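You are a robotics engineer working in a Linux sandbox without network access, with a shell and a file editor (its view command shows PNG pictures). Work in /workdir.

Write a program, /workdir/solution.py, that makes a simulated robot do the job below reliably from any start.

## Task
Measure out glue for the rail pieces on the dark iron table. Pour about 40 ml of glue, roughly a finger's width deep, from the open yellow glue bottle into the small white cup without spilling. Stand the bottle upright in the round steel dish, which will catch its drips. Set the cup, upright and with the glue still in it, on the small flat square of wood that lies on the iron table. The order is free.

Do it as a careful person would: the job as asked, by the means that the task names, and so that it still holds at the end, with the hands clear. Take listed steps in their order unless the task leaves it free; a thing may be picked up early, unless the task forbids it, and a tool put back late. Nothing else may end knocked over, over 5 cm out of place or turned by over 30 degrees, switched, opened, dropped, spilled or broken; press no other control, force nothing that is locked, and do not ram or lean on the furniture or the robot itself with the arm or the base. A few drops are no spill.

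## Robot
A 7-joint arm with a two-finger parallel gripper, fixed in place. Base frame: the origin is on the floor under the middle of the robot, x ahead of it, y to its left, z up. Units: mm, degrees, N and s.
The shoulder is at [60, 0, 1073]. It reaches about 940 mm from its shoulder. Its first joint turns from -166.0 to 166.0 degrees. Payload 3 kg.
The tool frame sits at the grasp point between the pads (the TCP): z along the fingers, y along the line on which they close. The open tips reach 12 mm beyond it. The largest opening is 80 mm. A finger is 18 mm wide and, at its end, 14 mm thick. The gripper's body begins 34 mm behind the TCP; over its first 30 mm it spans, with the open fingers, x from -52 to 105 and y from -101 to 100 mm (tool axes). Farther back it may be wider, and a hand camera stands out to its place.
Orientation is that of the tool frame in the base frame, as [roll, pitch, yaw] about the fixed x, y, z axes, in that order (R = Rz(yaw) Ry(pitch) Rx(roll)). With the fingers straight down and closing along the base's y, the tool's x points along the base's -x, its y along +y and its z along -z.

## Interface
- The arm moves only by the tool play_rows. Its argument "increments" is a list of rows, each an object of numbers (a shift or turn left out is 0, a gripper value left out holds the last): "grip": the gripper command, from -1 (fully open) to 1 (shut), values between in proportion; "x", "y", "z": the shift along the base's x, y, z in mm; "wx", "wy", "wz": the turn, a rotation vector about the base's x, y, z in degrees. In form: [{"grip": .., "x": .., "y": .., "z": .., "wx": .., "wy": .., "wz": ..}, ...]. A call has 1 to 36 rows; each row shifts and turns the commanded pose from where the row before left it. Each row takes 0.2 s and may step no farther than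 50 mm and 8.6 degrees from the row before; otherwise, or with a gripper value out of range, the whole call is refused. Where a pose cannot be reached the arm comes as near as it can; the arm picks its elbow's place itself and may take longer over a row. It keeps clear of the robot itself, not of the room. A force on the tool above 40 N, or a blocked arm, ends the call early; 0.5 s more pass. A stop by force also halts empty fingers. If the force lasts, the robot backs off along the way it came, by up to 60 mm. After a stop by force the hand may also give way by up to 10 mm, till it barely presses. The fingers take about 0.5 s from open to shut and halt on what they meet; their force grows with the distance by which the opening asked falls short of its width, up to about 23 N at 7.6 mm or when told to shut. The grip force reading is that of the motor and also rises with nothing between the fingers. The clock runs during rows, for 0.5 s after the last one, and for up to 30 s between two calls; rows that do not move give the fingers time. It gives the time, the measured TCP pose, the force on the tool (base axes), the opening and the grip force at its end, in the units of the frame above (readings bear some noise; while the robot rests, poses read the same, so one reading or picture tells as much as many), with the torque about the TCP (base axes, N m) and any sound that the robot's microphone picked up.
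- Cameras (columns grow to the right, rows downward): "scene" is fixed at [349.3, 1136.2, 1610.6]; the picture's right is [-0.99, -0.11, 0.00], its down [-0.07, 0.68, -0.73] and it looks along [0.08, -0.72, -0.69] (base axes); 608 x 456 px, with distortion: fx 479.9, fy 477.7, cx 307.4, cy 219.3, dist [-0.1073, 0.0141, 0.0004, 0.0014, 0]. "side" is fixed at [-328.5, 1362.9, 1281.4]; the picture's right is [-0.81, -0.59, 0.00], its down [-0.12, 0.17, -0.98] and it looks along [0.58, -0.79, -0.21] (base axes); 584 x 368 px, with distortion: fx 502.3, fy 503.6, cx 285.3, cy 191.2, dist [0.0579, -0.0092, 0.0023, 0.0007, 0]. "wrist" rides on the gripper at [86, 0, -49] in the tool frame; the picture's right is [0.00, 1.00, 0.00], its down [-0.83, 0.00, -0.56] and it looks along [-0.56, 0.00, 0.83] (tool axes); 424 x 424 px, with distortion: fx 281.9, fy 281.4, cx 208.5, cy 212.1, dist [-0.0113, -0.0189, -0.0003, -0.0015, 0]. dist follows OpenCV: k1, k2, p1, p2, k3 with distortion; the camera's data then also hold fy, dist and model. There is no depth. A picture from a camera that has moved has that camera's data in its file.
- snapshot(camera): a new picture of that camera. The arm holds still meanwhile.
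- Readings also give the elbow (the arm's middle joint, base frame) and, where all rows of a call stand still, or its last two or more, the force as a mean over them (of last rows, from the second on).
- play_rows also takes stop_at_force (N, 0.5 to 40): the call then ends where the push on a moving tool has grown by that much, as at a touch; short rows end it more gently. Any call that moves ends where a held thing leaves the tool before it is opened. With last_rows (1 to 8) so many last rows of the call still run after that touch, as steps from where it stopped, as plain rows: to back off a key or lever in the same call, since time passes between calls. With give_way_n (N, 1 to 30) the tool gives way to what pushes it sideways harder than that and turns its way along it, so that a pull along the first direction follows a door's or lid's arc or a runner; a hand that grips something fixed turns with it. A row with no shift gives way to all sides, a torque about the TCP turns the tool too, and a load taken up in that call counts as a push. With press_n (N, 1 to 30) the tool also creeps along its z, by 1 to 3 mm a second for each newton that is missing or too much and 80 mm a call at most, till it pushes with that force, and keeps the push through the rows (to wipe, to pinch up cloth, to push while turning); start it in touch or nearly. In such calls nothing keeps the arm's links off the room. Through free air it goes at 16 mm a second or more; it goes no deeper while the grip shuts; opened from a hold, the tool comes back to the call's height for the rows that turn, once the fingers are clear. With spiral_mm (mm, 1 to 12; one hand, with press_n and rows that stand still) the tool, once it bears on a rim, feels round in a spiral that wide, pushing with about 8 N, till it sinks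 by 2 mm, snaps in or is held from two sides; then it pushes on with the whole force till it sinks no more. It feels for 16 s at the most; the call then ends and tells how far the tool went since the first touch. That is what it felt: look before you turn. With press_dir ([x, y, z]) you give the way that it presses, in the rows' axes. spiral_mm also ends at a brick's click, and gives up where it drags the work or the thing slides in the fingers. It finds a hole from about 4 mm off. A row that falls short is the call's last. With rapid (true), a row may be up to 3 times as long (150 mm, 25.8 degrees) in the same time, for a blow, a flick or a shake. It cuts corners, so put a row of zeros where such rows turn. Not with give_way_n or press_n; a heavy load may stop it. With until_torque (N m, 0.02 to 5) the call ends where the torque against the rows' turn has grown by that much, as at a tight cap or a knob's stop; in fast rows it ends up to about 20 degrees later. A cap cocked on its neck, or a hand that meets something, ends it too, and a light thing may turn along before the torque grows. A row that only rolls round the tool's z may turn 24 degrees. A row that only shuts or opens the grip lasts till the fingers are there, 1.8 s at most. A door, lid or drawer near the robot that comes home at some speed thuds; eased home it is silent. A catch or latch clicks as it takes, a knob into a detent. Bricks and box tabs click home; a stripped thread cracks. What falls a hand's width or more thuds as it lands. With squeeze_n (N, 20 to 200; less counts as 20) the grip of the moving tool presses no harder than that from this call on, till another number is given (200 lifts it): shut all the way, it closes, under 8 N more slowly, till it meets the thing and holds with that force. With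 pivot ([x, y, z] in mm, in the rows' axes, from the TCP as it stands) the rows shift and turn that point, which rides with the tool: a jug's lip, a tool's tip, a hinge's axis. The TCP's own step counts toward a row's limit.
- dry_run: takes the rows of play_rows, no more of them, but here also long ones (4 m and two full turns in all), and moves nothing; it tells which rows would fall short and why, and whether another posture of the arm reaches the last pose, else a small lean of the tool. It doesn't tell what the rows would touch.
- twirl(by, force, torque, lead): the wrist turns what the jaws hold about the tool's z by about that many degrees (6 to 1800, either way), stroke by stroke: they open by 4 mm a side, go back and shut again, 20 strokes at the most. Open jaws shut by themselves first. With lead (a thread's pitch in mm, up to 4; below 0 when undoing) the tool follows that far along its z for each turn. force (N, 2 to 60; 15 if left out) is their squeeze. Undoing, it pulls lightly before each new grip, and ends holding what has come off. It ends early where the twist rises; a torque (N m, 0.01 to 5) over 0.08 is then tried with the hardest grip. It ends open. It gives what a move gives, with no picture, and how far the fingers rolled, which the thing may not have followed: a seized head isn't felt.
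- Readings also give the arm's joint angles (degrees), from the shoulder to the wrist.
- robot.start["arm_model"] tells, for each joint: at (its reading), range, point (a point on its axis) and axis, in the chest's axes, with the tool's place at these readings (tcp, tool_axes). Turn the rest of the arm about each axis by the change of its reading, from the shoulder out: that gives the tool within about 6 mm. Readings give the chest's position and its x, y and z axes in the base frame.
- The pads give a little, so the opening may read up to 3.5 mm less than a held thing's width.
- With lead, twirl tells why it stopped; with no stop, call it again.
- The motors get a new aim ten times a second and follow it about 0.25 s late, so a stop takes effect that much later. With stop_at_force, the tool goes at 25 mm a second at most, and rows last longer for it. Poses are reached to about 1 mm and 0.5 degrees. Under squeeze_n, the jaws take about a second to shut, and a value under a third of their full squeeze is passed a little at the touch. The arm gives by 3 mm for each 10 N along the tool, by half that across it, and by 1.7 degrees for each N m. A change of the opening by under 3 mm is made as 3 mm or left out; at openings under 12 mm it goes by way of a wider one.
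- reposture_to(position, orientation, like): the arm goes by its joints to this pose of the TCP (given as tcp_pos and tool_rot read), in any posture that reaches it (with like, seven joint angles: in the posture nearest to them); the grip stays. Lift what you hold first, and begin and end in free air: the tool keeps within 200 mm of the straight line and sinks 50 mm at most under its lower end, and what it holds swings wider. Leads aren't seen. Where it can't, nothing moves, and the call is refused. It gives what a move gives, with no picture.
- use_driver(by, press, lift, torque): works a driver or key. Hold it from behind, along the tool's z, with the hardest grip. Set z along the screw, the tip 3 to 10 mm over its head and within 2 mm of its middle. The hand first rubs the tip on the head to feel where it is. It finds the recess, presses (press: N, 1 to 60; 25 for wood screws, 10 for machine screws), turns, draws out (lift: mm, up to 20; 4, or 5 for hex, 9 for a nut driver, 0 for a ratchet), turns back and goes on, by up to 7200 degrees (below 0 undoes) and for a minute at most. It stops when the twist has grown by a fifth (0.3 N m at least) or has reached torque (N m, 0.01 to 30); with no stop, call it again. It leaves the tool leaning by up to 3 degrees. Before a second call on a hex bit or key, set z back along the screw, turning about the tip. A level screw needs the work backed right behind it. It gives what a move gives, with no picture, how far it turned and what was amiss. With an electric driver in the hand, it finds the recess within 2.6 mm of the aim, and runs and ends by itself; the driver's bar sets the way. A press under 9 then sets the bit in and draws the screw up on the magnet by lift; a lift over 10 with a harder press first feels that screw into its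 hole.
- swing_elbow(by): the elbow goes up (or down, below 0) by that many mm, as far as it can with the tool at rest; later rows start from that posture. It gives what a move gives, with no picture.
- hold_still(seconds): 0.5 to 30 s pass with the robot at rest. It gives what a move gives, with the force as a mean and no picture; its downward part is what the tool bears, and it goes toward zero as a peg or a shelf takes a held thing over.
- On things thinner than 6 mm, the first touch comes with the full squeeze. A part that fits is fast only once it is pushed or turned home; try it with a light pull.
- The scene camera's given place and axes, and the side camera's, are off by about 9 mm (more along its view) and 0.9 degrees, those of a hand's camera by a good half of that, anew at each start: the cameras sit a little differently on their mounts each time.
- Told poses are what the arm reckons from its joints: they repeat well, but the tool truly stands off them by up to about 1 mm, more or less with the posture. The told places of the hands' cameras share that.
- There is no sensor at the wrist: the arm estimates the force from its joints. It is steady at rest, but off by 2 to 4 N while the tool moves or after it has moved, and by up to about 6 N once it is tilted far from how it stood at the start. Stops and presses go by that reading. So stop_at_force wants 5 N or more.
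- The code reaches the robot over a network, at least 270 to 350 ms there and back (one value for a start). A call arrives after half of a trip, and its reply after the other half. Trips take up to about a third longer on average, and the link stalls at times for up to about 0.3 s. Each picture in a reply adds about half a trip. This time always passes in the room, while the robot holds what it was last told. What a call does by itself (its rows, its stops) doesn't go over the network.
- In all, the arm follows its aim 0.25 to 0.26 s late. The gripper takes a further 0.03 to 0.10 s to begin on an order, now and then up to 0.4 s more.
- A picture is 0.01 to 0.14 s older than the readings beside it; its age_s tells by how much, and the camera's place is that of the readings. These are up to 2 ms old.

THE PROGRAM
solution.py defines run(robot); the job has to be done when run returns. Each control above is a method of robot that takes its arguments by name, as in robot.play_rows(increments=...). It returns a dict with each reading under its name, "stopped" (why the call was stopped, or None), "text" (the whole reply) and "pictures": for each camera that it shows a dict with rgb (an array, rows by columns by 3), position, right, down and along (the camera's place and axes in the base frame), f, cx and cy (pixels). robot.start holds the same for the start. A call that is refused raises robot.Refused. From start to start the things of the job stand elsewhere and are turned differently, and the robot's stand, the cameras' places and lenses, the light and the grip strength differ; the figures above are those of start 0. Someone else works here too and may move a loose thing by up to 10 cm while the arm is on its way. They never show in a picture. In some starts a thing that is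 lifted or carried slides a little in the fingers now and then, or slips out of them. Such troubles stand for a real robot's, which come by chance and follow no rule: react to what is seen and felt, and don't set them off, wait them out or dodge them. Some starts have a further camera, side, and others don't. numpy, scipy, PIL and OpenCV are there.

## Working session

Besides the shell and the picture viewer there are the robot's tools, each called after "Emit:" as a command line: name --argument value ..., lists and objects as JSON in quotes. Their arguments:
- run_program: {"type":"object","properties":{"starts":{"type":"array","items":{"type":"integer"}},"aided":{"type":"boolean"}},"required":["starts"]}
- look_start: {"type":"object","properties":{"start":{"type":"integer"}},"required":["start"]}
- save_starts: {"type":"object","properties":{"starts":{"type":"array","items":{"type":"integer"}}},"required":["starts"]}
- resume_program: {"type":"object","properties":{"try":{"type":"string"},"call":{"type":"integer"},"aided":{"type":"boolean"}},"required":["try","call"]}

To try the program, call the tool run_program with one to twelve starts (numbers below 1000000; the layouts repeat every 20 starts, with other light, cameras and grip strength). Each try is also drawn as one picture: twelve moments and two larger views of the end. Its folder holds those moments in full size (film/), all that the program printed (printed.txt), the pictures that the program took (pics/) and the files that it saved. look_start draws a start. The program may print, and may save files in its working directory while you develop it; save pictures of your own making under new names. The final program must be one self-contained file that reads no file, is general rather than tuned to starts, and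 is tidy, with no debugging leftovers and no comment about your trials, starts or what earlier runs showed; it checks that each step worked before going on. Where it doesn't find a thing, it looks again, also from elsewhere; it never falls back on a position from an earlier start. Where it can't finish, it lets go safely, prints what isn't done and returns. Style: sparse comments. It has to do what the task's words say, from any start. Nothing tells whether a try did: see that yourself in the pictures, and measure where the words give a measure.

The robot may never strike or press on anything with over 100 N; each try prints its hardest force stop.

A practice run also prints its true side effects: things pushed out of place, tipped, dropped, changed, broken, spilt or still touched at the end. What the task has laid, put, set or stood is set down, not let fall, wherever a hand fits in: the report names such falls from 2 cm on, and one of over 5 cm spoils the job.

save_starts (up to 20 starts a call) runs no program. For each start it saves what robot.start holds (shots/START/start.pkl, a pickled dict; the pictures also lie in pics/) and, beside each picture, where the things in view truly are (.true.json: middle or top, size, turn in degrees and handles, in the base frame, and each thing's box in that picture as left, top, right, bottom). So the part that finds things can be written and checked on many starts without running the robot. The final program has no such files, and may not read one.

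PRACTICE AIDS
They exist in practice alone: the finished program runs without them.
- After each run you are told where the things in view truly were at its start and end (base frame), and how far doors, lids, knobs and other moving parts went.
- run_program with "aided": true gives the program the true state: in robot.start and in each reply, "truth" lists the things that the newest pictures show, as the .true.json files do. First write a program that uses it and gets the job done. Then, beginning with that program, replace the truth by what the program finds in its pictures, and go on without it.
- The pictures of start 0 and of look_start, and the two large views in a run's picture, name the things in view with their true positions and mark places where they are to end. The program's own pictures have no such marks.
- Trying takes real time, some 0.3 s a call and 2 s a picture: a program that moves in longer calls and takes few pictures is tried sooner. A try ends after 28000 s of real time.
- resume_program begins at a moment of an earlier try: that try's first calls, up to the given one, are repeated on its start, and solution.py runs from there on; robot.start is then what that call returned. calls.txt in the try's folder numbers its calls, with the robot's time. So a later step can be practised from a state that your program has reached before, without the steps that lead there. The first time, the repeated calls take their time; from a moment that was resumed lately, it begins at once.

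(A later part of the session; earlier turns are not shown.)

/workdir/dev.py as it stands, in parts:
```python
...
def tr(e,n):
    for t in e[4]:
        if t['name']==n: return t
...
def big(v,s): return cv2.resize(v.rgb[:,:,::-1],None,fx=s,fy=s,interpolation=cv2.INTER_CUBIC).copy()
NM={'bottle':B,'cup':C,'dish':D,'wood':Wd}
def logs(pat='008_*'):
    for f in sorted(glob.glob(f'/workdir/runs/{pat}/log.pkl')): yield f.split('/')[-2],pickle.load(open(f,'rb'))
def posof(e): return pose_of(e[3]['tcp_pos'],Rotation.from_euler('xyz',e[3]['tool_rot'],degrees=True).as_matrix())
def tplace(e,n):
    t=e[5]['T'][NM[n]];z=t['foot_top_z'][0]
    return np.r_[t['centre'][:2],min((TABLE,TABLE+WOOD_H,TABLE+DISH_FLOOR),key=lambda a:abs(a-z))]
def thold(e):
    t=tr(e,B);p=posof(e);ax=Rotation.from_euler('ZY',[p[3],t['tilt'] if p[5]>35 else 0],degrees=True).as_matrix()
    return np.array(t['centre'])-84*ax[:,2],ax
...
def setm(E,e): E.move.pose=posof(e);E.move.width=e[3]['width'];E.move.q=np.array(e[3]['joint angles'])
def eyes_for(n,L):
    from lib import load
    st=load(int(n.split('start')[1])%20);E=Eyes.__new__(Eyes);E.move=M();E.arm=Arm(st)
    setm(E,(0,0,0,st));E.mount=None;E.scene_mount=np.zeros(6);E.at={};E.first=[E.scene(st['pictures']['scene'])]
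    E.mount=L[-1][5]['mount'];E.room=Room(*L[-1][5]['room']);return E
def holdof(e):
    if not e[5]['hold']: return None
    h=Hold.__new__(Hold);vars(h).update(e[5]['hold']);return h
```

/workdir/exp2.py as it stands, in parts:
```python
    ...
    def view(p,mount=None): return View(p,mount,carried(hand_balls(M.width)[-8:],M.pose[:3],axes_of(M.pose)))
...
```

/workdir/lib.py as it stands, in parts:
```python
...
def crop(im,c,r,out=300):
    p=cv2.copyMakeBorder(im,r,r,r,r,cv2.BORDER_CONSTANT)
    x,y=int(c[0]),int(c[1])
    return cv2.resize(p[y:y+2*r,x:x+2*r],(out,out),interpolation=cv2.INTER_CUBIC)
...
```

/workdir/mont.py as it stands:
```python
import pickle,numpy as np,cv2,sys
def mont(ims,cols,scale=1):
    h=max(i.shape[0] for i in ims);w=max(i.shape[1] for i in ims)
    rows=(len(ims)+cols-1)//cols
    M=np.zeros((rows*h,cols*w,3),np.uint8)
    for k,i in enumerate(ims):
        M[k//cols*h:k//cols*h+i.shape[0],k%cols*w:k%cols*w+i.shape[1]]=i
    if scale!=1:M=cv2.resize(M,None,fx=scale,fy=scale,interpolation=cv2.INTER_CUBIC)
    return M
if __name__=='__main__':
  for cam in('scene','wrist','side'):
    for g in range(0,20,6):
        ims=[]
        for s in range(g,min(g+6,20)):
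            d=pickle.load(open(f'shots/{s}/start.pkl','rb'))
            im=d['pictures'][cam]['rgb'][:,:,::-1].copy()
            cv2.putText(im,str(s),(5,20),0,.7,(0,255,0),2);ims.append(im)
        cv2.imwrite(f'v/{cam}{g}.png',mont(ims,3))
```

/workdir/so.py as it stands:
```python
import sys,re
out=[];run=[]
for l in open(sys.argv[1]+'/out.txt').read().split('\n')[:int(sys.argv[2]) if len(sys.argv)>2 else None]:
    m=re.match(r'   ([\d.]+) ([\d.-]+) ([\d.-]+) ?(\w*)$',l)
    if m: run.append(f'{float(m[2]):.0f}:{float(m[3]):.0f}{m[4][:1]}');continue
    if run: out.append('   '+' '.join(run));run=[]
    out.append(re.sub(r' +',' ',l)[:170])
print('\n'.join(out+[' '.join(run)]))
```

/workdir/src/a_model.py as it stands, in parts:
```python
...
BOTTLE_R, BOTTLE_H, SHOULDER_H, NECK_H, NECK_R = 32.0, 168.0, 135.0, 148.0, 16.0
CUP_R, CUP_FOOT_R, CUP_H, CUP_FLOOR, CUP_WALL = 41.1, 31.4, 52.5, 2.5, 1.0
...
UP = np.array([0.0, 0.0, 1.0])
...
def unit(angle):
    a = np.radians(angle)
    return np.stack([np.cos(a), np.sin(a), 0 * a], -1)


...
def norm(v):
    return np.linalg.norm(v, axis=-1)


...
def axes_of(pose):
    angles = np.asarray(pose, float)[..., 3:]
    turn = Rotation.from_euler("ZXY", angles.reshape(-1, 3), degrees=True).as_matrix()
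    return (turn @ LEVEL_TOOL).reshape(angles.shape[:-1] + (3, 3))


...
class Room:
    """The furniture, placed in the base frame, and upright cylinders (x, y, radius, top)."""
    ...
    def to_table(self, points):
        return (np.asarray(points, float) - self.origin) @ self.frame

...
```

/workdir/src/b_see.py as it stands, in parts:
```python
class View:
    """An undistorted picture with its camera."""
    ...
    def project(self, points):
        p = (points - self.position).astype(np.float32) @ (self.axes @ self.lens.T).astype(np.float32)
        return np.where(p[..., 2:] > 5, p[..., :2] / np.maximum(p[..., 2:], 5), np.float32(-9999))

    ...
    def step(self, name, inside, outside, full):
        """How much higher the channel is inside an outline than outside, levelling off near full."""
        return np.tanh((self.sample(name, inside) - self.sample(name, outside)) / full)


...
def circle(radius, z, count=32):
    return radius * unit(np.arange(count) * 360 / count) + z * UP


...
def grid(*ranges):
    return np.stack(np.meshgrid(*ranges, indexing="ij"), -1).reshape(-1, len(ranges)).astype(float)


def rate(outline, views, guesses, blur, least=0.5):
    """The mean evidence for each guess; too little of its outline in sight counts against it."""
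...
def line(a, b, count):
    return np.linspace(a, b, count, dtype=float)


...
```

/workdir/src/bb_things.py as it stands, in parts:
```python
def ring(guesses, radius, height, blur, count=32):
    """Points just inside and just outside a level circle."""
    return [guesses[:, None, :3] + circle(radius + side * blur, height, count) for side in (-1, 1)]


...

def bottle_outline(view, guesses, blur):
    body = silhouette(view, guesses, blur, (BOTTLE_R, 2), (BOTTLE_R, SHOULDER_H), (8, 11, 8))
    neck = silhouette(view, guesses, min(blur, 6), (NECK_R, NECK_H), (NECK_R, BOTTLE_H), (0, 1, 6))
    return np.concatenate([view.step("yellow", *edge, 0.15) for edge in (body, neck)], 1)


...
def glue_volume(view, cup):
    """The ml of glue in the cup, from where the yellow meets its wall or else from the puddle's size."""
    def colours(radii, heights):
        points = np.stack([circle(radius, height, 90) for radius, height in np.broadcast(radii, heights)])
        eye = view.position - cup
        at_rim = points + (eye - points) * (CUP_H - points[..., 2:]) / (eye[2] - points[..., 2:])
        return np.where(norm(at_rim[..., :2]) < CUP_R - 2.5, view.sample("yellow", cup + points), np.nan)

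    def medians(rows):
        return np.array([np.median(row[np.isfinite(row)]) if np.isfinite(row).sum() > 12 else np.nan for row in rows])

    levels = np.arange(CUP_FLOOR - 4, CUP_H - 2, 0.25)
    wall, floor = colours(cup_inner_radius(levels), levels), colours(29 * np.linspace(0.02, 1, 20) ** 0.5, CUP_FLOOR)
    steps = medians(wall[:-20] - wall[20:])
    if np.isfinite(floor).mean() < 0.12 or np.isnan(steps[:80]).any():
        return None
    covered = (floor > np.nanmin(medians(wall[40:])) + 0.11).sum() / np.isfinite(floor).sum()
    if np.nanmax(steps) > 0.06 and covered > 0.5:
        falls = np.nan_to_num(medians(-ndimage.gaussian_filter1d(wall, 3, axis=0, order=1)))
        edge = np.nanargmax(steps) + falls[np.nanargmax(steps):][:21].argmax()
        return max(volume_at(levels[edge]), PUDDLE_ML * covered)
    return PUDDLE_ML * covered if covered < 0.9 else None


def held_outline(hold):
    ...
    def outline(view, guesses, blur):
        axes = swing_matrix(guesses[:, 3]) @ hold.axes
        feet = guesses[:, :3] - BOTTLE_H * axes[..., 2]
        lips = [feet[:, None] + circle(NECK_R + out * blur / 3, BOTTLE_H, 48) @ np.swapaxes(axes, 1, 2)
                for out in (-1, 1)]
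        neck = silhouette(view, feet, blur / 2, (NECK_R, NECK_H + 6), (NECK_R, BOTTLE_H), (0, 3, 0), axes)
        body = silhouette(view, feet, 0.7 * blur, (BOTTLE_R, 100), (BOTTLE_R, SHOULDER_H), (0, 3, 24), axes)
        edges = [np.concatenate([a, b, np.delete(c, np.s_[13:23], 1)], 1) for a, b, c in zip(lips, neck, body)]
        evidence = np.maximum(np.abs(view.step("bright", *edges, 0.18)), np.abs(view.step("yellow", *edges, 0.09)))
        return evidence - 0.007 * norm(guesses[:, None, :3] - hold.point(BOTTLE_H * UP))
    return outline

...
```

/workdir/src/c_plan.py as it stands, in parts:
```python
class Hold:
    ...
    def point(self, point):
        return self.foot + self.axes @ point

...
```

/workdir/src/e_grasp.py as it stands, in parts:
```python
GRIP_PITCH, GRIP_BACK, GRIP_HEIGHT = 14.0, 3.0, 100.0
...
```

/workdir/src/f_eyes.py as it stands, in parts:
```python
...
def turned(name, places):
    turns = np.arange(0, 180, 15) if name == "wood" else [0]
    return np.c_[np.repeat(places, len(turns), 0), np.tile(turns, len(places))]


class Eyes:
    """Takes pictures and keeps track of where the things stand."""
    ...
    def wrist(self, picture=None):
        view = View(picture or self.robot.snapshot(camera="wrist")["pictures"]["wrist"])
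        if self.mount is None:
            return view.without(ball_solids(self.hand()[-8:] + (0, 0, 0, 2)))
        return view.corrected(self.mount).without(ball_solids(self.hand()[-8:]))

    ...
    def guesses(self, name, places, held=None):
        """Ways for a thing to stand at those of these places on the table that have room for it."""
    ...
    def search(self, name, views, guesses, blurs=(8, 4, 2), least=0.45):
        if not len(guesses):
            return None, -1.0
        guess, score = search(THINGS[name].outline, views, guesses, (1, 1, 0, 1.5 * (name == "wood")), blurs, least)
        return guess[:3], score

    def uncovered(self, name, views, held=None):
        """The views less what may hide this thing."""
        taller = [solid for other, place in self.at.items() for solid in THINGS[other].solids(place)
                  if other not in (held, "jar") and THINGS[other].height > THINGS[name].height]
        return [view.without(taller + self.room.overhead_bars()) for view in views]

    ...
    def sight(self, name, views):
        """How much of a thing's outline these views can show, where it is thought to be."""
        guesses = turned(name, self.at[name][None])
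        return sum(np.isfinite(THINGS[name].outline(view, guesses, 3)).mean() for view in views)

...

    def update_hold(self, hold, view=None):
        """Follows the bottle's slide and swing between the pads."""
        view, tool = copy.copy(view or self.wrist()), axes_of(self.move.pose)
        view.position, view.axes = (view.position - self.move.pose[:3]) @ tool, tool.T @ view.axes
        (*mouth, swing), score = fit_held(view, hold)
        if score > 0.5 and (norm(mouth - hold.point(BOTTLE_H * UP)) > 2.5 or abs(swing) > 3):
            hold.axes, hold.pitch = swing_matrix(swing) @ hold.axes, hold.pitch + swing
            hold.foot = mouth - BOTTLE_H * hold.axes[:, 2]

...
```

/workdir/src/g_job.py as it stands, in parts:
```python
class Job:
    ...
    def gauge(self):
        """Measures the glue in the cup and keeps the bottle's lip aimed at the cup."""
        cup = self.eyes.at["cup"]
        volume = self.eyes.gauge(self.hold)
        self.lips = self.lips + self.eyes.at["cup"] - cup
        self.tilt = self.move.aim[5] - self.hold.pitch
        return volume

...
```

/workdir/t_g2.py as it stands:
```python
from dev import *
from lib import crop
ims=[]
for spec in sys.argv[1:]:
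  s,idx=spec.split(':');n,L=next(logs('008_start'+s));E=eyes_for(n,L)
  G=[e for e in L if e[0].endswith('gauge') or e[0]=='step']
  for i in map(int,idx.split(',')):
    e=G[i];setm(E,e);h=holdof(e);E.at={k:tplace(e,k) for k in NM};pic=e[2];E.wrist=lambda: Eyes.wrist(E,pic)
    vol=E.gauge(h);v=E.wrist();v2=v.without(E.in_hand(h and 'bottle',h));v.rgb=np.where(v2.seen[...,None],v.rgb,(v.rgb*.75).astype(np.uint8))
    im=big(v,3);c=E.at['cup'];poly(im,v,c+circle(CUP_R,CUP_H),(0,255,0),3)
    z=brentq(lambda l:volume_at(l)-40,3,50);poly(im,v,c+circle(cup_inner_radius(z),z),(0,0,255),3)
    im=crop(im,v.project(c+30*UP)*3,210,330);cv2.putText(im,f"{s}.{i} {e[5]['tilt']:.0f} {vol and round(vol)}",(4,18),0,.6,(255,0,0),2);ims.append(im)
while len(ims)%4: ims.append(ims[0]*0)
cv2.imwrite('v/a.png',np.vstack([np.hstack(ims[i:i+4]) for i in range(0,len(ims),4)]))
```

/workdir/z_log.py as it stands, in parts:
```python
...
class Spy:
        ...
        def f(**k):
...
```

```bash
cd /workdir; python so.py runs/009_start10; echo; python so.py runs/009_start13 | cut -c1-400
```

```text
 seek 5 b[ 0. -1. 0.] c[1. 0. 0.] d[-1. 1. 0.] w[-1. 0. 0.] True
22.0 put cup [ 562. -277. 1224. -156. -0. 68.] 80.0 0.1
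22.0 take cup [ 562. -277. 1224. -156. -0. 68.] 80.0 0.1
 rev {'c': 1} b[ 0. -1. 0.] c[-0. 1. 0.] d[-1. 1. 0.] w[-1. 0. 0.]
36.5 hover wood [ 646. -33. 919. -160. 7. 85.] 3.5 38.3
 rev {} b[ 0. -1. 0.] d[-1. 1. 0.] w[-1. 0. 0.]
40.8 set_down wood [ 541. 85. 977. -160. 7. 85.] 3.5 37.9
 stop 49.3 stopped in row 19: the force on the tool changed by as much [541.0, 85.6, 925.6] 3.5 [0.2, 2.1, 2.8]
 rev {} b[ 0. -1. 0.] d[-1. 1. 0.] w[-1. 2. 0.]
Trying again: lost sight of the cup.
 seek 2 b[ 0. -1. 0.] d[-1. 1. 0.] w[-1. 2. 0.] True
 seek 3 b[ 0. -1. 0.] d[-1. 1. 0.] w[-1. 2. 0.] True
 seek 3 b[ 0. -1. 0.] d[-1. 1. 0.] w[-1. 2. 0.] True
 seek 3 b[ 0. -1. 0.] d[-1. 1. 0.] w[-1. 2. 0.] True
 seek 3 b[ 0. -1. 0.] d[-1. 1. 0.] w[-1. 2. 0.] True
 seek 3 b[ 0. -1. 0.] d[-1. 1. 0.] w[-1. 2. 0.] True
 seek 3 b[ 0. -1. 0.] d[-1. 1. 0.] w[-1. 2. 0.] True
Giving up: could not find the cup.
83.6 leave [ 444. -197. 1222. -165. 0. 68.] 80.0 0.0
Not done: the cup is not on the wood; the cup holds 0 ml of glue; the bottle is not in the dish.



 seek 5 b[3. 0. 0.] c[1. 1. 0.] d[0. 1. 0.] w[0. 1. 0.] True
22.8 put cup [ 638. 188. 1224. -111. -0. 68.] 80.0 0.0
22.8 take cup [ 638. 188. 1224. -111. -0. 68.] 80.0 0.0
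 rev {} b[3. 0. 0.] c[0. 1. 0.] d[0. 1. 0.] w[0. 1. 0.]
Trying again: missed the cup.
 MOVED glue cup [590.0, 429.0, 886.0] [613.0, 522.0, 886.0] 0 45.8
 seek 2 b[3. 0. 0.] d[0. 1. 0.] w[0. 1. 0.] c[1. 0. 0.] True
49.2 put cup [ 570. 327. 1210. -165. -0. 80.] 80.0 0.0
49.2 take cup [ 570. 327. 1210. -165. -0. 80.] 80.0 0.0
 rev {} b[3. 0. 0.] d[0. 1. 0.] w[0. 1. 0.] c[ 1. -0. 0.]
59.2 hover wood [589. 502. 917. 128. -9. 85.] 4.5 36.2
 rev {} b[3. 0. 0.] d[0. 1. 0.] w[0. 1. 0.]
64.5 set_down wood [426. 314. 975. 140. -9. 85.] 4.5 35.6
 stop 72.8 stopped in row 19: the force on the tool changed by as much [426.2, 314.5, 924.1] 4.5 [-2.2, -1.3, 3.2]
 rev {'c': 4} b[3. 0. 0.] d[0. 1. 0.] w[0. 1. 0.] c[1. 0. 0.]
76.5 pour [424. 307. 994. 140. -9. 85.] 39.5 0.1
76.5 take bottle [424. 307. 994. 140. -9. 85.] 39.5 0.1
 rev {'b': 2} b[2. 0. 0.] d[0. 1. 0.] w[0. 1. 0.] c[1. 0. 0.]
 hold [-97.3 -0.1 24.4] 13.7
 hold [-102.6 -0.3 25.5] 12.7
 rev {} d[0. 1. 0.] w[0. 1. 0.] c[1. 0. 0.]
   50:-1
111.1 trickle [ 385. 354. 1001. -12. 0. 63.] 61.8 36.2
   50:-1 52:-1 53:0 54:0 56:0 58:0 59:0 60:0 62:0 64:0 65:0 66:0 68:2 69:6 69:10 69:11 69:14 70:17 71:18 72:18 72:18 73:18 74:27 74:30 74:33 74:35 75:39 65:42 65:39 65:41
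170.0 put bottle [ 357. 360. 1061. -12. 0. 13.] 61.8 36.1
170.0 hover dish [ 357. 360. 1061. -12. 0. 13.] 61.8 36.1
 hold [-101.5 0.1 33.7] 15.9
 rev {} d[0. 1. 0.] w[0. 1. 0.] c[-0. 1. 0.]
174.6 set_down dish [ 468. 604. 1031. -11. 0. 13.] 61.8 36.0
 stop 184.0 stopped in row 19: the force on the tool changed by as much [465.3, 605.2, 982.2] 61.8 [-4.8, -4.1, -1.8]
 rev {'b': 7} b[0. 1. 0.] d[0. 1. 0.] w[0. 1. 0.] c[-0. 1. 0.]
188.1 inspect bottle [ 438. 610. 1075. -11. 0. 16.] 79.8 0.0
 rev {'b': 4} b[4. 1. 0.] d[0. 1. 0.] w[0. 1. 0.] c[-0. 1. 0.]
191.1 inspect cup [ 351. 628. 1142. -11. 0. 36.] 79.8 0.0
 rev {'c': 1} b[4. 1. 0.] d[0. 1. 0.] w[0. 1. 0.] c[0. 0. 0.]
   0:9 0:42 0:6
195.2 pour [ 368. 358. 1005. -11. 0. 36.] 79.8 0.1
195.2 take bottle [ 368. 358. 1005. -11. 0. 36.] 79.8 0.1
 rev {'b': 1} b[ 3. -0. 0.] d[0. 1. 0.] w[0. 1. 0.] c[-0. 1. 0.]
 hold [-96.7 0.5 26.9] 13.9
 hold [-102.9 0.2 25.1] 12.9
 rev {} d[0. 1. 0.] w[0. 1. 0.] c[-0. 1. 0.]
   50:-1
225.1 trickle [380. 356. 980. -12. 0. 81.] 61.7 35.7
   68:41 58:40 58:40 58:41
237.2 put bottle [ 359. 360. 1060. -12. 0. 13.] 61.8 36.3
237.2 hover dish [ 359. 360. 1060. -12. 0. 13.] 61.8 36.3
 hold [-114.1 0.9 28.1] 13.0
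 rev {} d[0. 1. 0.] w[0. 1. 0.] c[-0. 1. 0.]
241.8 set_down dish [ 470. 605. 1030. -12. 0. 13.] 61.7 36.1
 stop 251.0 stopped in row 18: the force on the tool changed by as much [469.5, 605.6, 993.4] 61.7 [-4.4, -3.8, -1.9]
 rev {'b': 2} b[2. 0. 0.] d[0. 1. 0.] w[0. 1. 0.] c[-0. 1. 0.]
255.2 inspect bottle [ 442. 611. 1085. -12. 0. 13.] 79.7 0.1
 rev {'b': 2} b[4. 0. 0.] d[0. 1. 0.] w[0. 1. 0.] c[-0. 1. 0.]
258.3 inspect cup [ 357. 631. 1142. -12. 0. 36.] 79.7 0.0
 rev {} b[4. 0. 0.] d[0. 1. 0.] w[0. 1. 0.] c[-0. 0. 0.]
   0:42 0:6 0:7
262.4 pour [ 366. 358. 1005. -12. 0. 36.] 79.7 0.0
262.4 take bottle [ 366. 358. 1005. -12. 0. 36.] 79.7 0.0
 rev {'b': 1} b[ 3. -0. 0.] d[0. 1. 0.] w[0. 1. 0.] c[-0. 1. 0.]
 hold [-95. -0.2 28.4] 15.3
 rev {} d[0. 1. 0.] w[0. 1. 0.] c[-0. 1. 0.]
   50:-1
291.7 trickle [374. 357. 977. -12. 0. 76.] 61.6 36.2
   61:41
 hold [-101. -0.6 27.4] 14.3
   51:42 51:41 51:42
303.4 put bottle [ 357. 360. 1058. -12. 0. 14.] 61.6 36.2
303.4 hover dish [ 357. 360. 1058. -12. 0. 14.] 61.6 36.2
 rev {} d[0. 1. 0.] w[0. 1. 0.] c[-0. 1. 0.]
308.0 set_down dish [ 468. 605. 1028. -12. 0. 14.] 61.6 35.7
 stop 316.9 stopped in row 19: the force on the tool changed by as much [468.0, 605.0, 978.9] 61.6 [-3.8, -1.9, -1.6]
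 rev {'b': 1} b[1. 0. 0.] d[0. 1. 0.] w[0. 1. 0.] c[-0. 1. 0.]
321.0 inspect bottle [ 441. 610. 1071. -12. 0. 14.] 79.6 0.0
 rev {'b': 2} b[4. 0. 0.] d[0. 1. 0.] w[0. 1. 0.] c[-0. 1. 0.]
324.0 inspect cup [ 360. 628. 1141. -12. 0. 36.] 79.6 0.2
 rev {'c': 1} b[4. 0. 0.] d[0. 1. 0.] w[0. 1. 0.] c[-0. -0. 0.]
   0:7 0:8 0:41
328.0 pour [ 367. 358. 1005. -12. 0. 36.] 79.6 0.0
328.0 take bottle [ 367. 358. 1005. -12. 0. 36.] 79.6 0.0
 rev {'b': 2} b[ 2. -1. 0.] d[0. 1. 0.] w[0. 1. 0.] c[-0. 0. 0.]
 hold [-95.8 0.1 29.2] 15.3
 rev {} d[0. 1. 0.] w[0. 1. 0.] c[-0. 0. 0.]
   50:-1
357.2 trickle [378. 356. 988. -12. 0. 69.] 61.8 36.5
 hold [-100.9 -0.6 29.7] 15.2
   54:40 44:-1 44:-1 44:-1
368.9 put bottle [ 356. 361. 1059. -12. 0. 15.] 61.8 35.5
368.9 hover dish [ 356. 361. 1059. -12. 0. 15.] 61.8 35.5
 rev {} d[0. 1. 0.] w[0. 1. 0.] c[0. 0. 0.]
373.5 set_down dish [ 467. 605. 1028. -12. 0. 15.] 61.8 35.4
 stop 382.6 stopped in row 19: the force on the tool changed by as much [467.3, 604.6, 978.9] 61.8 [-4.1, -2.7, -1.6]
 rev {} b[1. 0. 0.] d[0. 1. 0.] w[0. 1. 0.] c[0. 0. 0.]
386.7 inspect bottle [ 441. 610. 1071. -12. 0. 15.] 79.8 0.0
 rev {'b': 4} b[4. 0. 0.] d[0. 1. 0.] w[0. 1. 0.] c[0. 0. 0.]
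389.8 inspect cup [ 358. 629. 1142. -12. -0. 36.] 79.8 0.2
 rev {} b[4. 0. 0.] d[0. 1. 0.] w[0. 1. 0.] c[-0. 0. 0.]
   0:8 0:8 0:9
Not done: the cup holds 9 ml of glue.
```

View /workdir/runs/009_start10/film.png

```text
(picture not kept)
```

```bash
cd /workdir; ls runs/009_start10/film; grep -n "" runs/009_start10/calls.txt | sed -n 20,32p | cut -c1-200; python -c "
from dev import *
from lib import crop
n,L=next(logs('009_start10'))
ims=[]
for i in (6,7,8,9,10):
    e=L[i];t=e[5]['T'];print(i,e[0],e[1],e[3]['time_s'],e[3]['width'],[(k,t[k]['centre'],t[k]['tilt']) for k in (C,Wd)],Room(*e[5]['room']).to_table(t[Wd]['centre']))
    v=View(e[2]);im=e[2]['rgb'][:,:,::-1]
    ims.append(cv2.resize(im,(424,424)) if e[1]=='wrist' else crop(im,v.project(np.array([540,80,880.])),70,424))
fs=sorted(glob.glob('runs/009_start10/film/*'));f=cv2.imread(fs[6]);print(fs[6],f.shape)
e=L[7];v=View(e[2]);ims.append(crop(f,v.project(np.array([540,80,880.]))*f.shape[1]/e[2]['rgb'].shape[1],70,424))
cv2.imwrite('v/a.png',np.vstack([np.hstack(ims[:3]),np.hstack(ims[3:])]))
"
```

```text
00_0s.png
01_5s.png
02_22s.png
03_26s.png
04_31s.png
05_36s.png
06_49s.png
07_54s.png
08_61s.png
09_68s.png
10_84s.png
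11_86s.png
20:20 41.2 s snapshot
21:21 41.7 s snapshot
22:22 43.0 s play_rows
23:23 44.5 s play_rows
24:24 49.3 s play_rows
25:25 50.6 s play_rows
26:26 53.0 s play_rows
27:27 53.4 s snapshot
28:28 54.0 s snapshot
29:29 56.6 s play_rows
30:30 61.5 s play_rows
31:31 61.9 s snapshot
32:32 65.0 s play_rows
6 put/take/settled wrist 30.0 40.0 [('glue cup', [659.0, -69.0, 886.0], 0), ('rail offcut', [554.0, 49.0, 870.0], 0)] [ 36.5 222.2 870. ]
7 put/take/settled scene 30.0 40.0 [('glue cup', [659.0, -69.0, 886.0], 0), ('rail offcut', [554.0, 49.0, 870.0], 0)] [ 36.5 222.2 870. ]
8 put/settled wrist 40.8 3.5 [('glue cup', [530.0, 113.0, 953.0], 18), ('rail offcut', [554.0, 49.0, 870.0], 0)] [ 36.5 222.2 870. ]
9 put/settled scene 40.8 3.5 [('glue cup', [530.0, 113.0, 953.0], 18), ('rail offcut', [554.0, 49.0, 870.0], 0)] [ 36.5 222.2 870. ]
10 put/settled wrist 53.0 40.5 [('glue cup', [514.0, 134.0, 861.0], 0), ('rail offcut', [554.0, 47.0, 870.0], 0)] [ 37.9 220.8 870. ]
runs/009_start10/film/06_49s.png (400, 640, 3)
```

View /workdir/v/a.png

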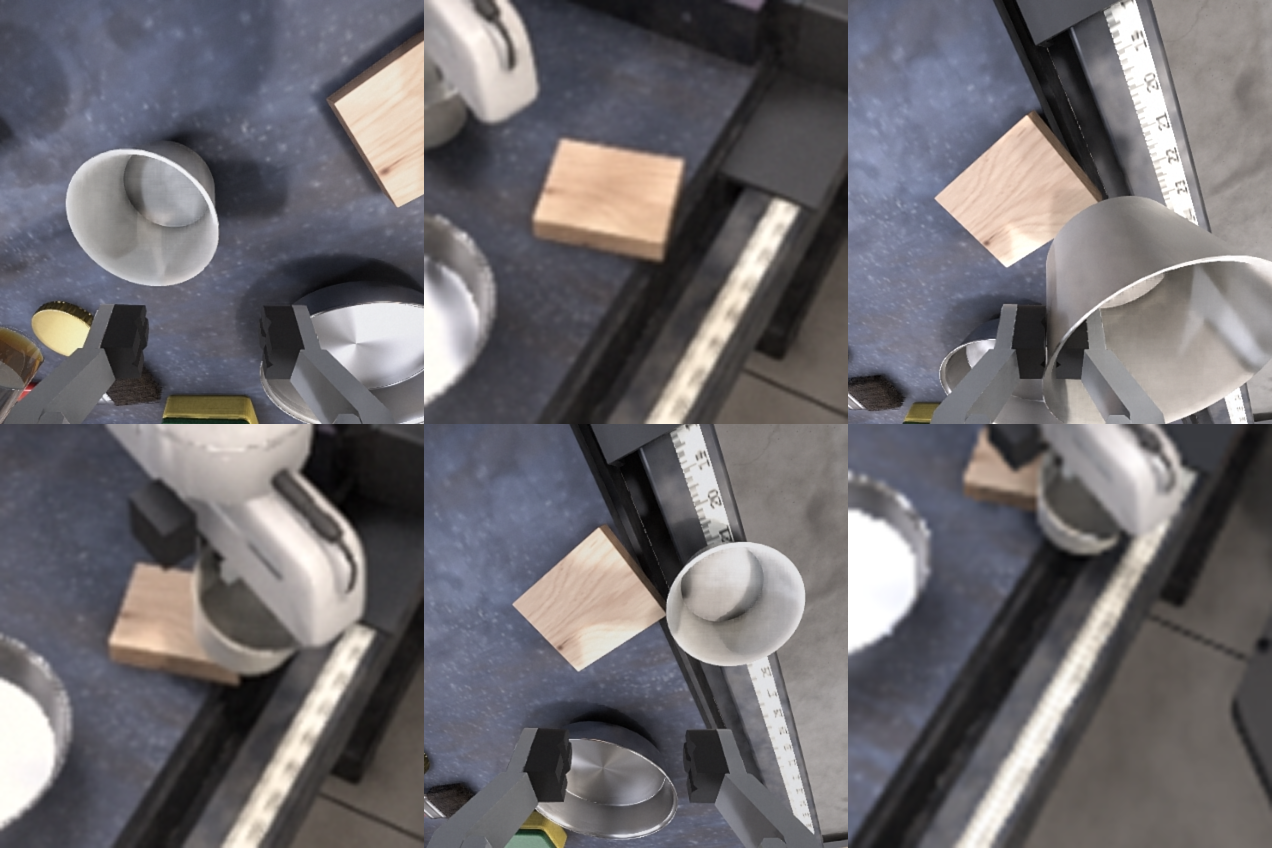

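```bash
cd /workdir; sed -i "s/logs('008_start'+s)/logs(s)/; s/or e\[0\]=='step'/or e[0]=='check_result'/; s/crop(im,v.project(c+30\*UP)\*3,210,330)/crop(im,v.project(c+30*UP)*3,260,330)/; s/{s}.{i}/{s[9:]}.{i}/" t_g2.py; python - <<'E'
from dev import *
for n,L in logs('009_*'):
    G=[e for e in L if e[0].endswith('gauge') or e[0]=='check_result'];print(n,len(G),[i for i,e in enumerate(G) if not e[5]['held']])
E
for s in 9 5 8 11; do python so.py runs/009_start$s | grep -E '[0-9]:[0-9]|MOVED|hold' | sed 's/ 5[0-9]:0//g; s/ 6[0-4]:0//g' | tr '\n' '|'; echo; done
```

```text
009_start10 0 []
009_start11 52 [49, 50, 51]
009_start13 58 [31, 32, 33, 39, 40, 41, 47, 48, 49, 55, 56, 57]
009_start5 37 [34, 35, 36]
009_start8 37 [34, 35, 36]
009_start9 45 [34, 35, 36, 42, 43, 44]
 hold [-101.5 0.5 35.2] 15.4| hold [-108. 0.8 29. ] 13.4|  |   65:0 66:0 68:0 70:0 71:0 72:0 74:3| hold [-106.7 0.8 39.2] 16.6|   75:8 72:10 72:13 72:13| hold [-102.8 0.3 53.3] 21.4|   73:13 69:22 70:26 70:26 70:28 70:28 71:32| hold [-96.6 0.6 69.3] 27.2|   72:33| hold [-101.6 -0. 58. ] 22.9|   66:40| hold [-108.9 0.1 35.7] 15.2|   61:45 61:46 61:46| hold [-115.5 0.6 37.6] 15.1|   0:8 0:7 0:4| hold [-96.1 0.1 28. ] 13.9| hold [-95.8 1.1 27.7] 14.7|   64:47 54:46 54:47 54:48|   0:8 0:48 0:47|
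 hold [-101.1 0.2 28.5] 14.0|   50:-1 65:0 66:0 68:0 70:0 71:0 72:0 74:0 76:0 77:0 78:4 79:11 79:16 79:18 79:18 80:18 81:19 81:22 82:24 83:33 83:38 73:47 73:38 73:39|   0:40 0:41 0:42|
 hold [-95.5 -1.4 27.7] 14.1|   50:-1 52:-1 65:0 66:0 68:0 70:0 71:0 72:0 74:0 76:0 77:0| hold [-96.5 0.1 22.7] 13.1|   78:4 80:11 80:16 80:18 80:18 81:18 82:22 82:25 83:28 83:36 83:40 73:43 73:43 73:42| hold [-94.5 -0.5 32. ] 16.3|   0:43 0:42 0:42|
 hold [-96.2 -0.6 27.7] 14.0|  |   65:0 66:0 68:0 70:0 71:0 72:0 74:0 76:0 77:0 78:0 80:2 81:10 81:10 81:10 81:15| hold [-93.1 -0.8 40.8] 18.8|   82:18| hold [-95.9 -0.6 30.1] 15.2|   77:18 82:18| hold [-91. -0.8 43.5] 20.0|   82:29| hold [-96.1 -1. 28.2] 14.6|   78:36 73:36 73:36 73:36 73:36|   76:36 77:37 77:37 78:37 79:37 79:37 80:37 81:37 82:36 82:38 83:39 73:45 73:45 73:44|   0:40 0:40 0:38|
```

```bash
cd /workdir; python t_g2.py 009_start13:31,39 009_start9:34,42,21,25 009_start5:32,34 009_start11:45,48,49 009_start8:34
```

```text
(no output)
```

View /workdir/v/a.png

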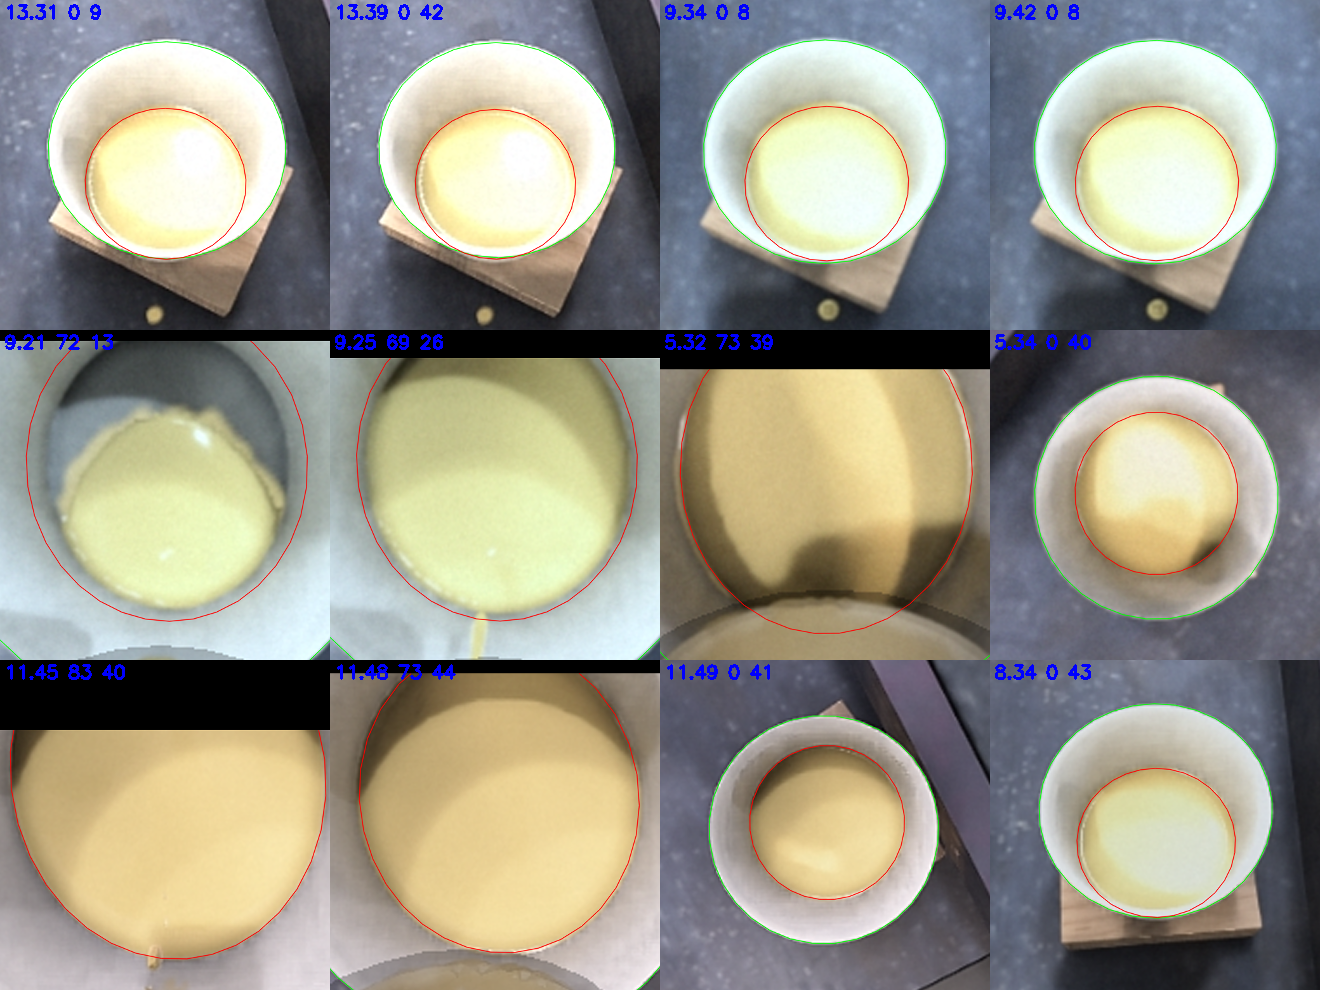

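```bash
cd /workdir; python - <<'E'
p='src/bb_things.py';s=open(p).read()
s=s.replace('''        return evidence - 0.007 * norm(guesses[:, None, :3] - hold.point(BOTTLE_H * UP))
''','''        off_pads = np.abs((feet * axes[..., 0]).sum(1) - GRIP_BACK)
        return evidence - (0.007 * norm(guesses[:, :3] - hold.point(BOTTLE_H * UP)) + 0.012 * off_pads)[:, None]
''')
s=s.replace("    if np.nanmax(steps) > 0.06 and covered > 0.5:","    DBG.append((np.nanmax(steps),covered))\n    if np.nanmax(steps) > 0.06 and covered > 0.5:")
open(p,'w').write(s)
E
cat > t_gauge.py <<'E'
from dev import *
import dev
dev.DBG=[];rng=np.random.default_rng(0);EM=[];FU=[]
for n,L in logs(sys.argv[1]):
    E=eyes_for(n,L);o=[];H=None;sw=[]
    for i,e in enumerate(L[:int(sys.argv[2]) if len(sys.argv)>2 else 75]):
        if not(e[0].endswith('gauge') or e[0] in('step','check_result') or e[0].endswith('pour') or e[0].endswith('check_hold')) or e[1]!='wrist':continue
        setm(E,e);h=holdof(e);E.at={k:tplace(e,k) for k in NM};E.at['cup'][:2]+=rng.uniform(-5,5,2)
        if h and (H is None or 'take' in e[0]): H=h
        pic=e[2];E.wrist=lambda: Eyes.wrist(E,pic);k=len(dev.DBG)
        if e[0].endswith('check_hold'): E.update_hold(H);continue
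        v=E.gauge(h and H);err=norm(E.at['cup']-tplace(e,'cup'))
        if h:
            f,ax=thold(e);p=posof(e);m=p[:3]+axes_of(p)@H.point(BOTTLE_H*UP);sw.append((norm(m-f-168*ax[:,2]),abs(p[5]-H.pitch-tr(e,B)['tilt'])))
        if len(dev.DBG)>k:
            if h and i<28: EM.append(dev.DBG[-1])
            if not h: FU.append(dev.DBG[-1])
        o.append(f"{e[5]['tilt']:.0f}:"+('-' if v is None else f'{v:.0f}')+('!' if err>5 and v is not None else ''))
    if sw: print(n,'mouth,swing err',np.median(sw,0),np.max(sw,0),*(o if len(sys.argv)>3 else o[-4:]))
np.set_printoptions(precision=2)
print('empty',np.percentile(EM,[50,90,100],axis=0).T,'full',np.percentile(FU,[0,10,50],axis=0).T)
E
python t_gauge.py '00[89]_*'
```

```text
008_start0 mouth,swing err [3.1 0.8] [4.2 2.8] 50:37 51:39 50:39 0:40
008_start12 mouth,swing err [1.9 0.3] [2.9 0.8] 53:34 54:34 54:35 55:34
008_start2 mouth,swing err [0.9 1.4] [2.3 1.9] 50:38 72:40 50:35 0:40
008_start3 mouth,swing err [1.6 1.2] [2.3 2.1] 80:33 81:39 50:39 0:38
008_start4 mouth,swing err [2.2 0.5] [3.2 1.7] 58:38 50:38 54:39 54:36
008_start6 mouth,swing err [0.8 0.2] [2.  0.7] 55:46 50:46 51:44 52:42
008_start7 mouth,swing err [1.2 1.6] [3.  2.5] 87:126 87:133 88:142 50:143
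009_start11 mouth,swing err [1.5 0.4] [2.5 0.8] 83:40 73:45 73:44 73:44
009_start13 mouth,swing err [1.7 1.4] [2.5 2. ] 50:- 68:41 58:41 58:40
009_start5 mouth,swing err [2.4 0.2] [3.3 0.5] 73:39 0:41 0:42 0:41
009_start8 mouth,swing err [1.6 0.5] [2.7 1.5] 73:42 0:43 0:43 0:43
009_start9 mouth,swing err [1.2 0.3] [2.8 0.7] 64:48 54:47 54:49 54:49
empty [[0.01 0.02 0.04]
 [0.   0.   0.  ]] full [[0.11 0.11 0.14]
 [0.26 0.36 0.64]]
```

```bash
cd /workdir; python - <<'E'
p='src/bb_things.py';s=open(p).read()
s=s.replace("    DBG.append((np.nanmax(steps),covered))\n    if np.nanmax(steps) > 0.06 and covered > 0.5:","    if np.nanmax(steps) > 0.07 and covered > 0.15:")
open(p,'w').write(s)
E
cat > t_close.py <<'E'
from dev import *
rng=np.random.default_rng(0)
for n,L in logs(sys.argv[1]):
    E=eyes_for(n,L);o=[]
    for i,e in enumerate(L[:20]):
        k=e[5]['held']
        if e[1]!='wrist' or not k or not(e[0].endswith('take/check_hold') or k=='cup'):continue
        setm(E,e);E.at={q:tplace(e,q) for q in NM};v=E.wrist(e[2]);h=holdof(e);p=posof(e);pl=p[:3]+axes_of(p)@h.foot;E.at[k]=pl
        U=E.uncovered(k,[v]);g,sc=E.search(k,U,turned(k,pl[None]),(4,2),.15)
        F=[E.search(k,U,turned(k,(pl+d*unit(a))[None]),(4,2),.15) for d in(35,60) for a in range(0,360,45)]
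        o.append(f'{k} p{p[5]:.0f} s{E.sight(k,U):.1f} {sc:.2f} {norm(g-pl):.0f} f{max(x[1] for x in F):.2f}')
    print(n,*o,sep=' | ')
E
python t_close.py '00[89]_*'
```

```text
008_start0 | cup p85 s0.6 0.32 3 f0.29 | bottle p13 s0.2 0.56 1 f0.30
008_start12 | bottle p14 s0.3 0.74 3 f0.42 | cup p70 s0.6 0.55 0 f0.27 | bottle p14 s0.3 0.53 1 f0.36
008_start2 | cup p85 s0.6 0.43 1 f0.46 | bottle p14 s0.3 0.51 1 f0.27
008_start3 | cup p85 s0.4 0.10 3 f0.26 | bottle p13 s0.2 0.58 3 f0.18
008_start4 | cup p85 s0.3 0.26 6 f0.33 | bottle p13 s0.3 0.41 7 f0.26
008_start5 | bottle p14 s0.2 0.32 3 f0.39
008_start6 | cup p85 s0.4 0.24 4 f0.34 | bottle p13 s0.2 0.36 3 f0.43
008_start7 | cup p85 s0.6 0.25 4 f0.35 | bottle p14 s0.7 0.76 1 f0.32
009_start10 | cup p85 s0.5 0.16 8 f0.41
009_start11 | cup p85 s0.5 0.24 2 f0.29 | bottle p14 s0.3 0.53 2 f0.42
009_start13 | cup p85 s0.5 0.49 3 f0.32 | bottle p14 s0.3 0.56 3 f0.46
009_start5 | cup p34 s0.3 1.00 1 f0.49 | bottle p14 s0.2 0.33 3 f0.39
009_start8 | cup p85 s0.6 0.24 3 f0.43 | bottle p14 s0.3 0.53 1 f0.38
009_start9 | cup p85 s0.4 0.17 4 f0.37 | bottle p14 s0.3 0.55 7 f0.42
```

```bash
cd /workdir; cat > t_v.py <<'E'
from dev import *
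ims=[]
for n,L in logs('00[89]_*'):
    E=eyes_for(n,L)
    for e in L[:20]:
        if e[1]=='wrist' and e[5]['held']=='cup':
            setm(E,e);v=E.wrist(e[2]);h=holdof(e);p=posof(e);pl=p[:3]+axes_of(p)@h.foot
            v.rgb=np.where(v.seen[...,None],v.rgb,(v.rgb*.7).astype(np.uint8));im=big(v,1)
            for a in circle(CUP_R,CUP_H,40): cv2.circle(im,tuple(np.int32(v.project(pl+a))),1,(0,0,255),-1)
            cv2.putText(im,f"{n[9:]} {tr(e,C)['tilt']}",(4,18),0,.6,(0,255,0),2);ims.append(im)
cv2.imwrite('v/a.png',np.vstack([np.hstack(ims[i:i+4]) for i in (0,4,9)]))
E
python t_v.py
```

```text
(no output)
```

View /workdir/v/a.png

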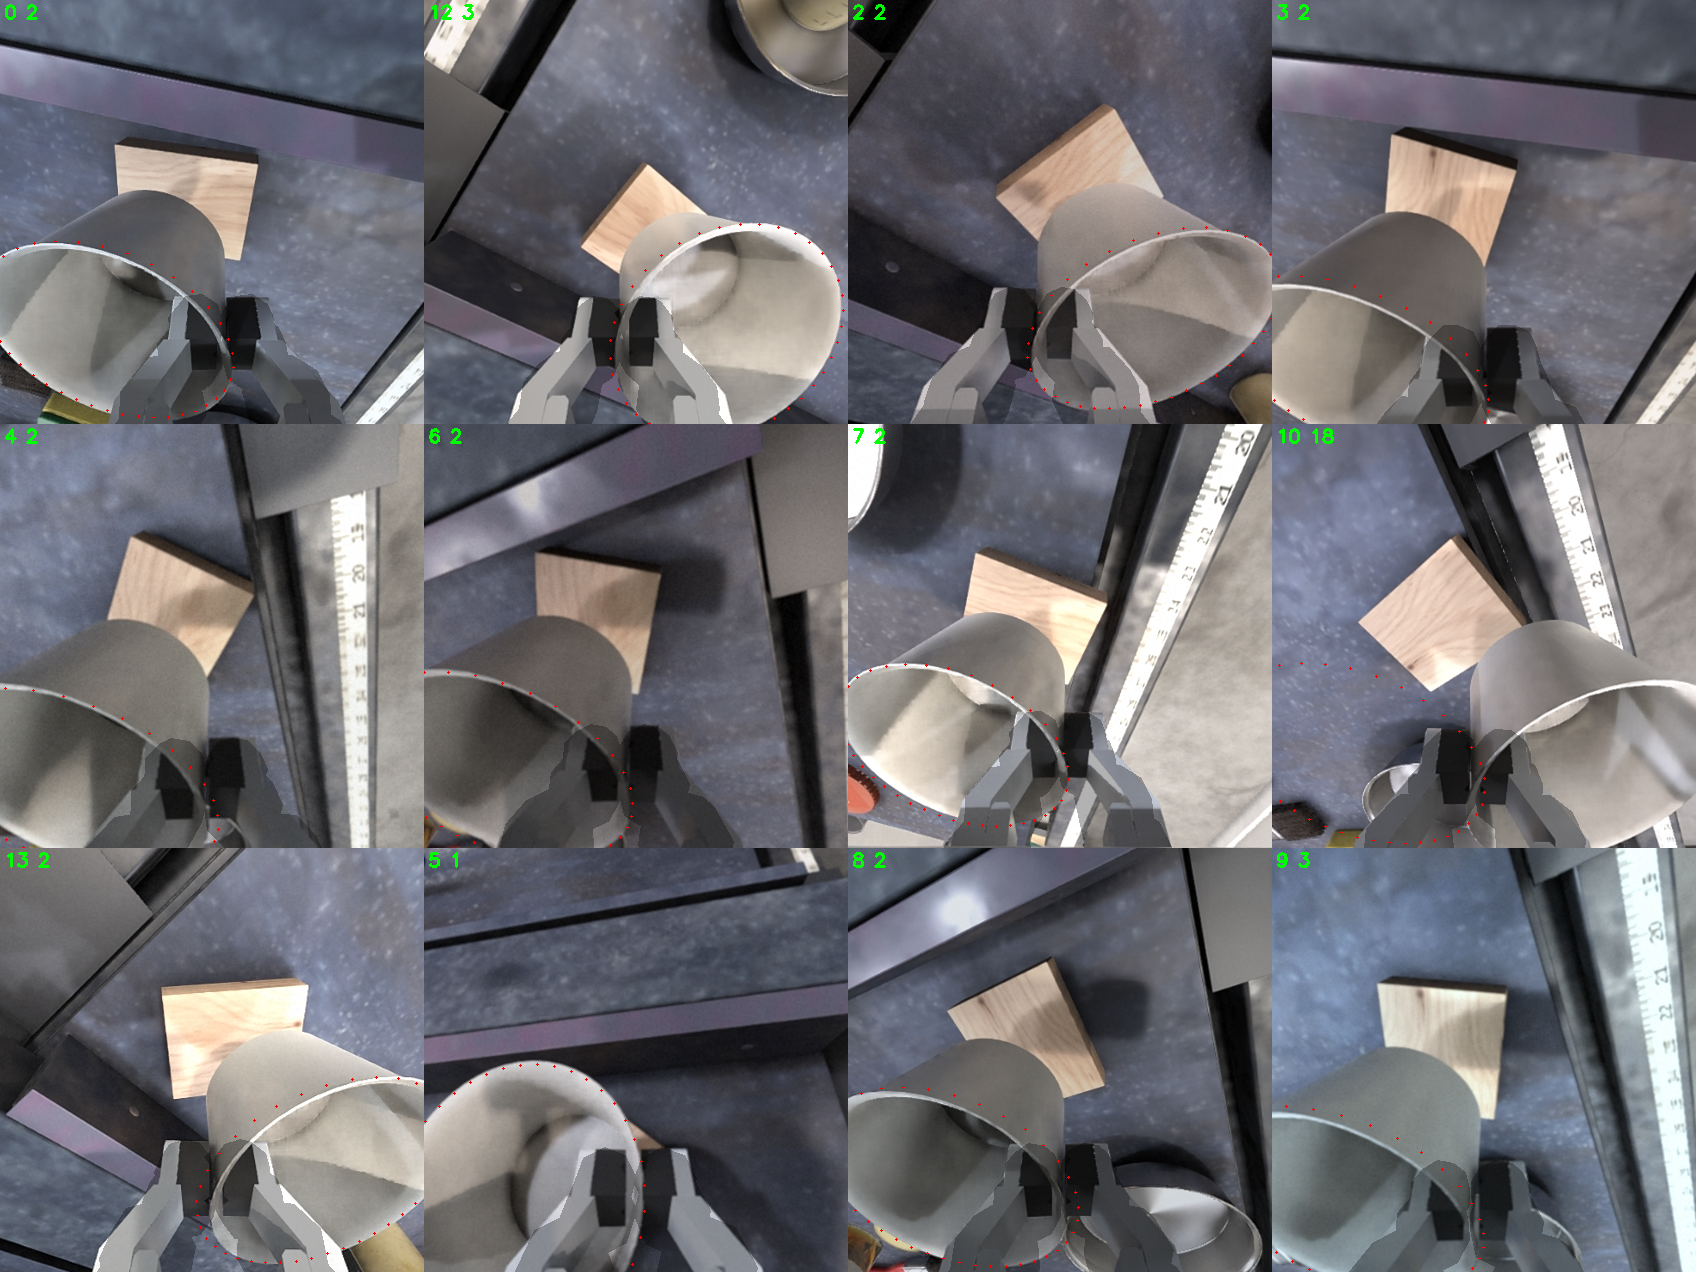

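```bash
cd /workdir; python - <<'E'
p='src/bb_things.py';s=open(p).read()
s=s.replace('''def bottle_outline(''','''def rim_outline(view, guesses, blur):
    """From close by the cup's rim is a bright line."""
    return view.step("white", ring(guesses, CUP_R - 0.6, CUP_H, 0, 72)[0], ring(guesses, CUP_R, CUP_H, blur, 72)[1], 0.2)


def bottle_outline(''')
open(p,'w').write(s)
p='src/f_eyes.py';s=open(p).read()
s=s.replace('''    def update_hold(''','''    def closeness(self, name, place, sags=(0,)):
        near = grid(np.arange(-5, 6), np.arange(-5, 6), sags, [0]) + np.r_[place, 0]
        outline, blur = (rim_outline, 1.5) if name == "cup" else (bottle_outline, 3)
        return rate(outline, self.uncovered(name, [self.wrist()]), near, blur, 0.25).max()

    def update_hold(''')
open(p,'w').write(s)
E
cat > t_close.py <<'E'
from dev import *
for n,L in logs(sys.argv[1]):
    E=eyes_for(n,L);o=[]
    for i,e in enumerate(L[:int(sys.argv[2])]):
        k=e[5]['held']
        if e[1]!='wrist' or not('take' in e[0] or k=='cup'):continue
        setm(E,e);E.at={q:tplace(e,q) for q in NM};v=E.wrist(e[2]);h=holdof(e);p=posof(e);E.wrist=lambda:v
        if k: pl=p[:3]+axes_of(p)@h.foot;sg=(0,-3,-6,-9,-12) if k=='cup' else (0,)
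        else: k='cup' if e[3]['width']<50 else 'bottle';pl=E.at[k];sg=(0,)
        F=[E.closeness(k,pl+d*unit(a),sg) for d in(20,35,60) for a in range(0,360,45)]
        o.append(f"{k[0].upper() if h else k[0]}{E.closeness(k,pl,sg)*100:.0f}/{max(F)*100:.0f}");del E.wrist
    print(n,*o)
E
python t_close.py '00[89]_*' 20
```

```text
008_start0 c100/13 C85/50 b78/43 B60/44
008_start12 b85/46 B80/53 c99/25 C88/39 b45/26 B57/46
008_start2 c99/19 C75/59 b74/36 B54/34
008_start3 c100/18 C71/55 b80/38 B56/32
008_start4 c98/18 C55/47 b68/47 B37/35
008_start5 b69/40 B39/25
008_start6 c99/28 C78/55 b79/36 B33/26
008_start7 c99/18 C82/37 b69/42 B77/76
009_start10 c98/20 C23/35
009_start11 c100/17 C69/50 b71/35 B59/40
009_start13 c99/18 c99/28 C70/44 b81/42 B62/49
009_start5 c100/30 C100/46 b69/41 B35/25
009_start8 c85/24 C68/81 b81/43 B57/26
009_start9 c98/20 C51/39 b61/43 B44/35
```

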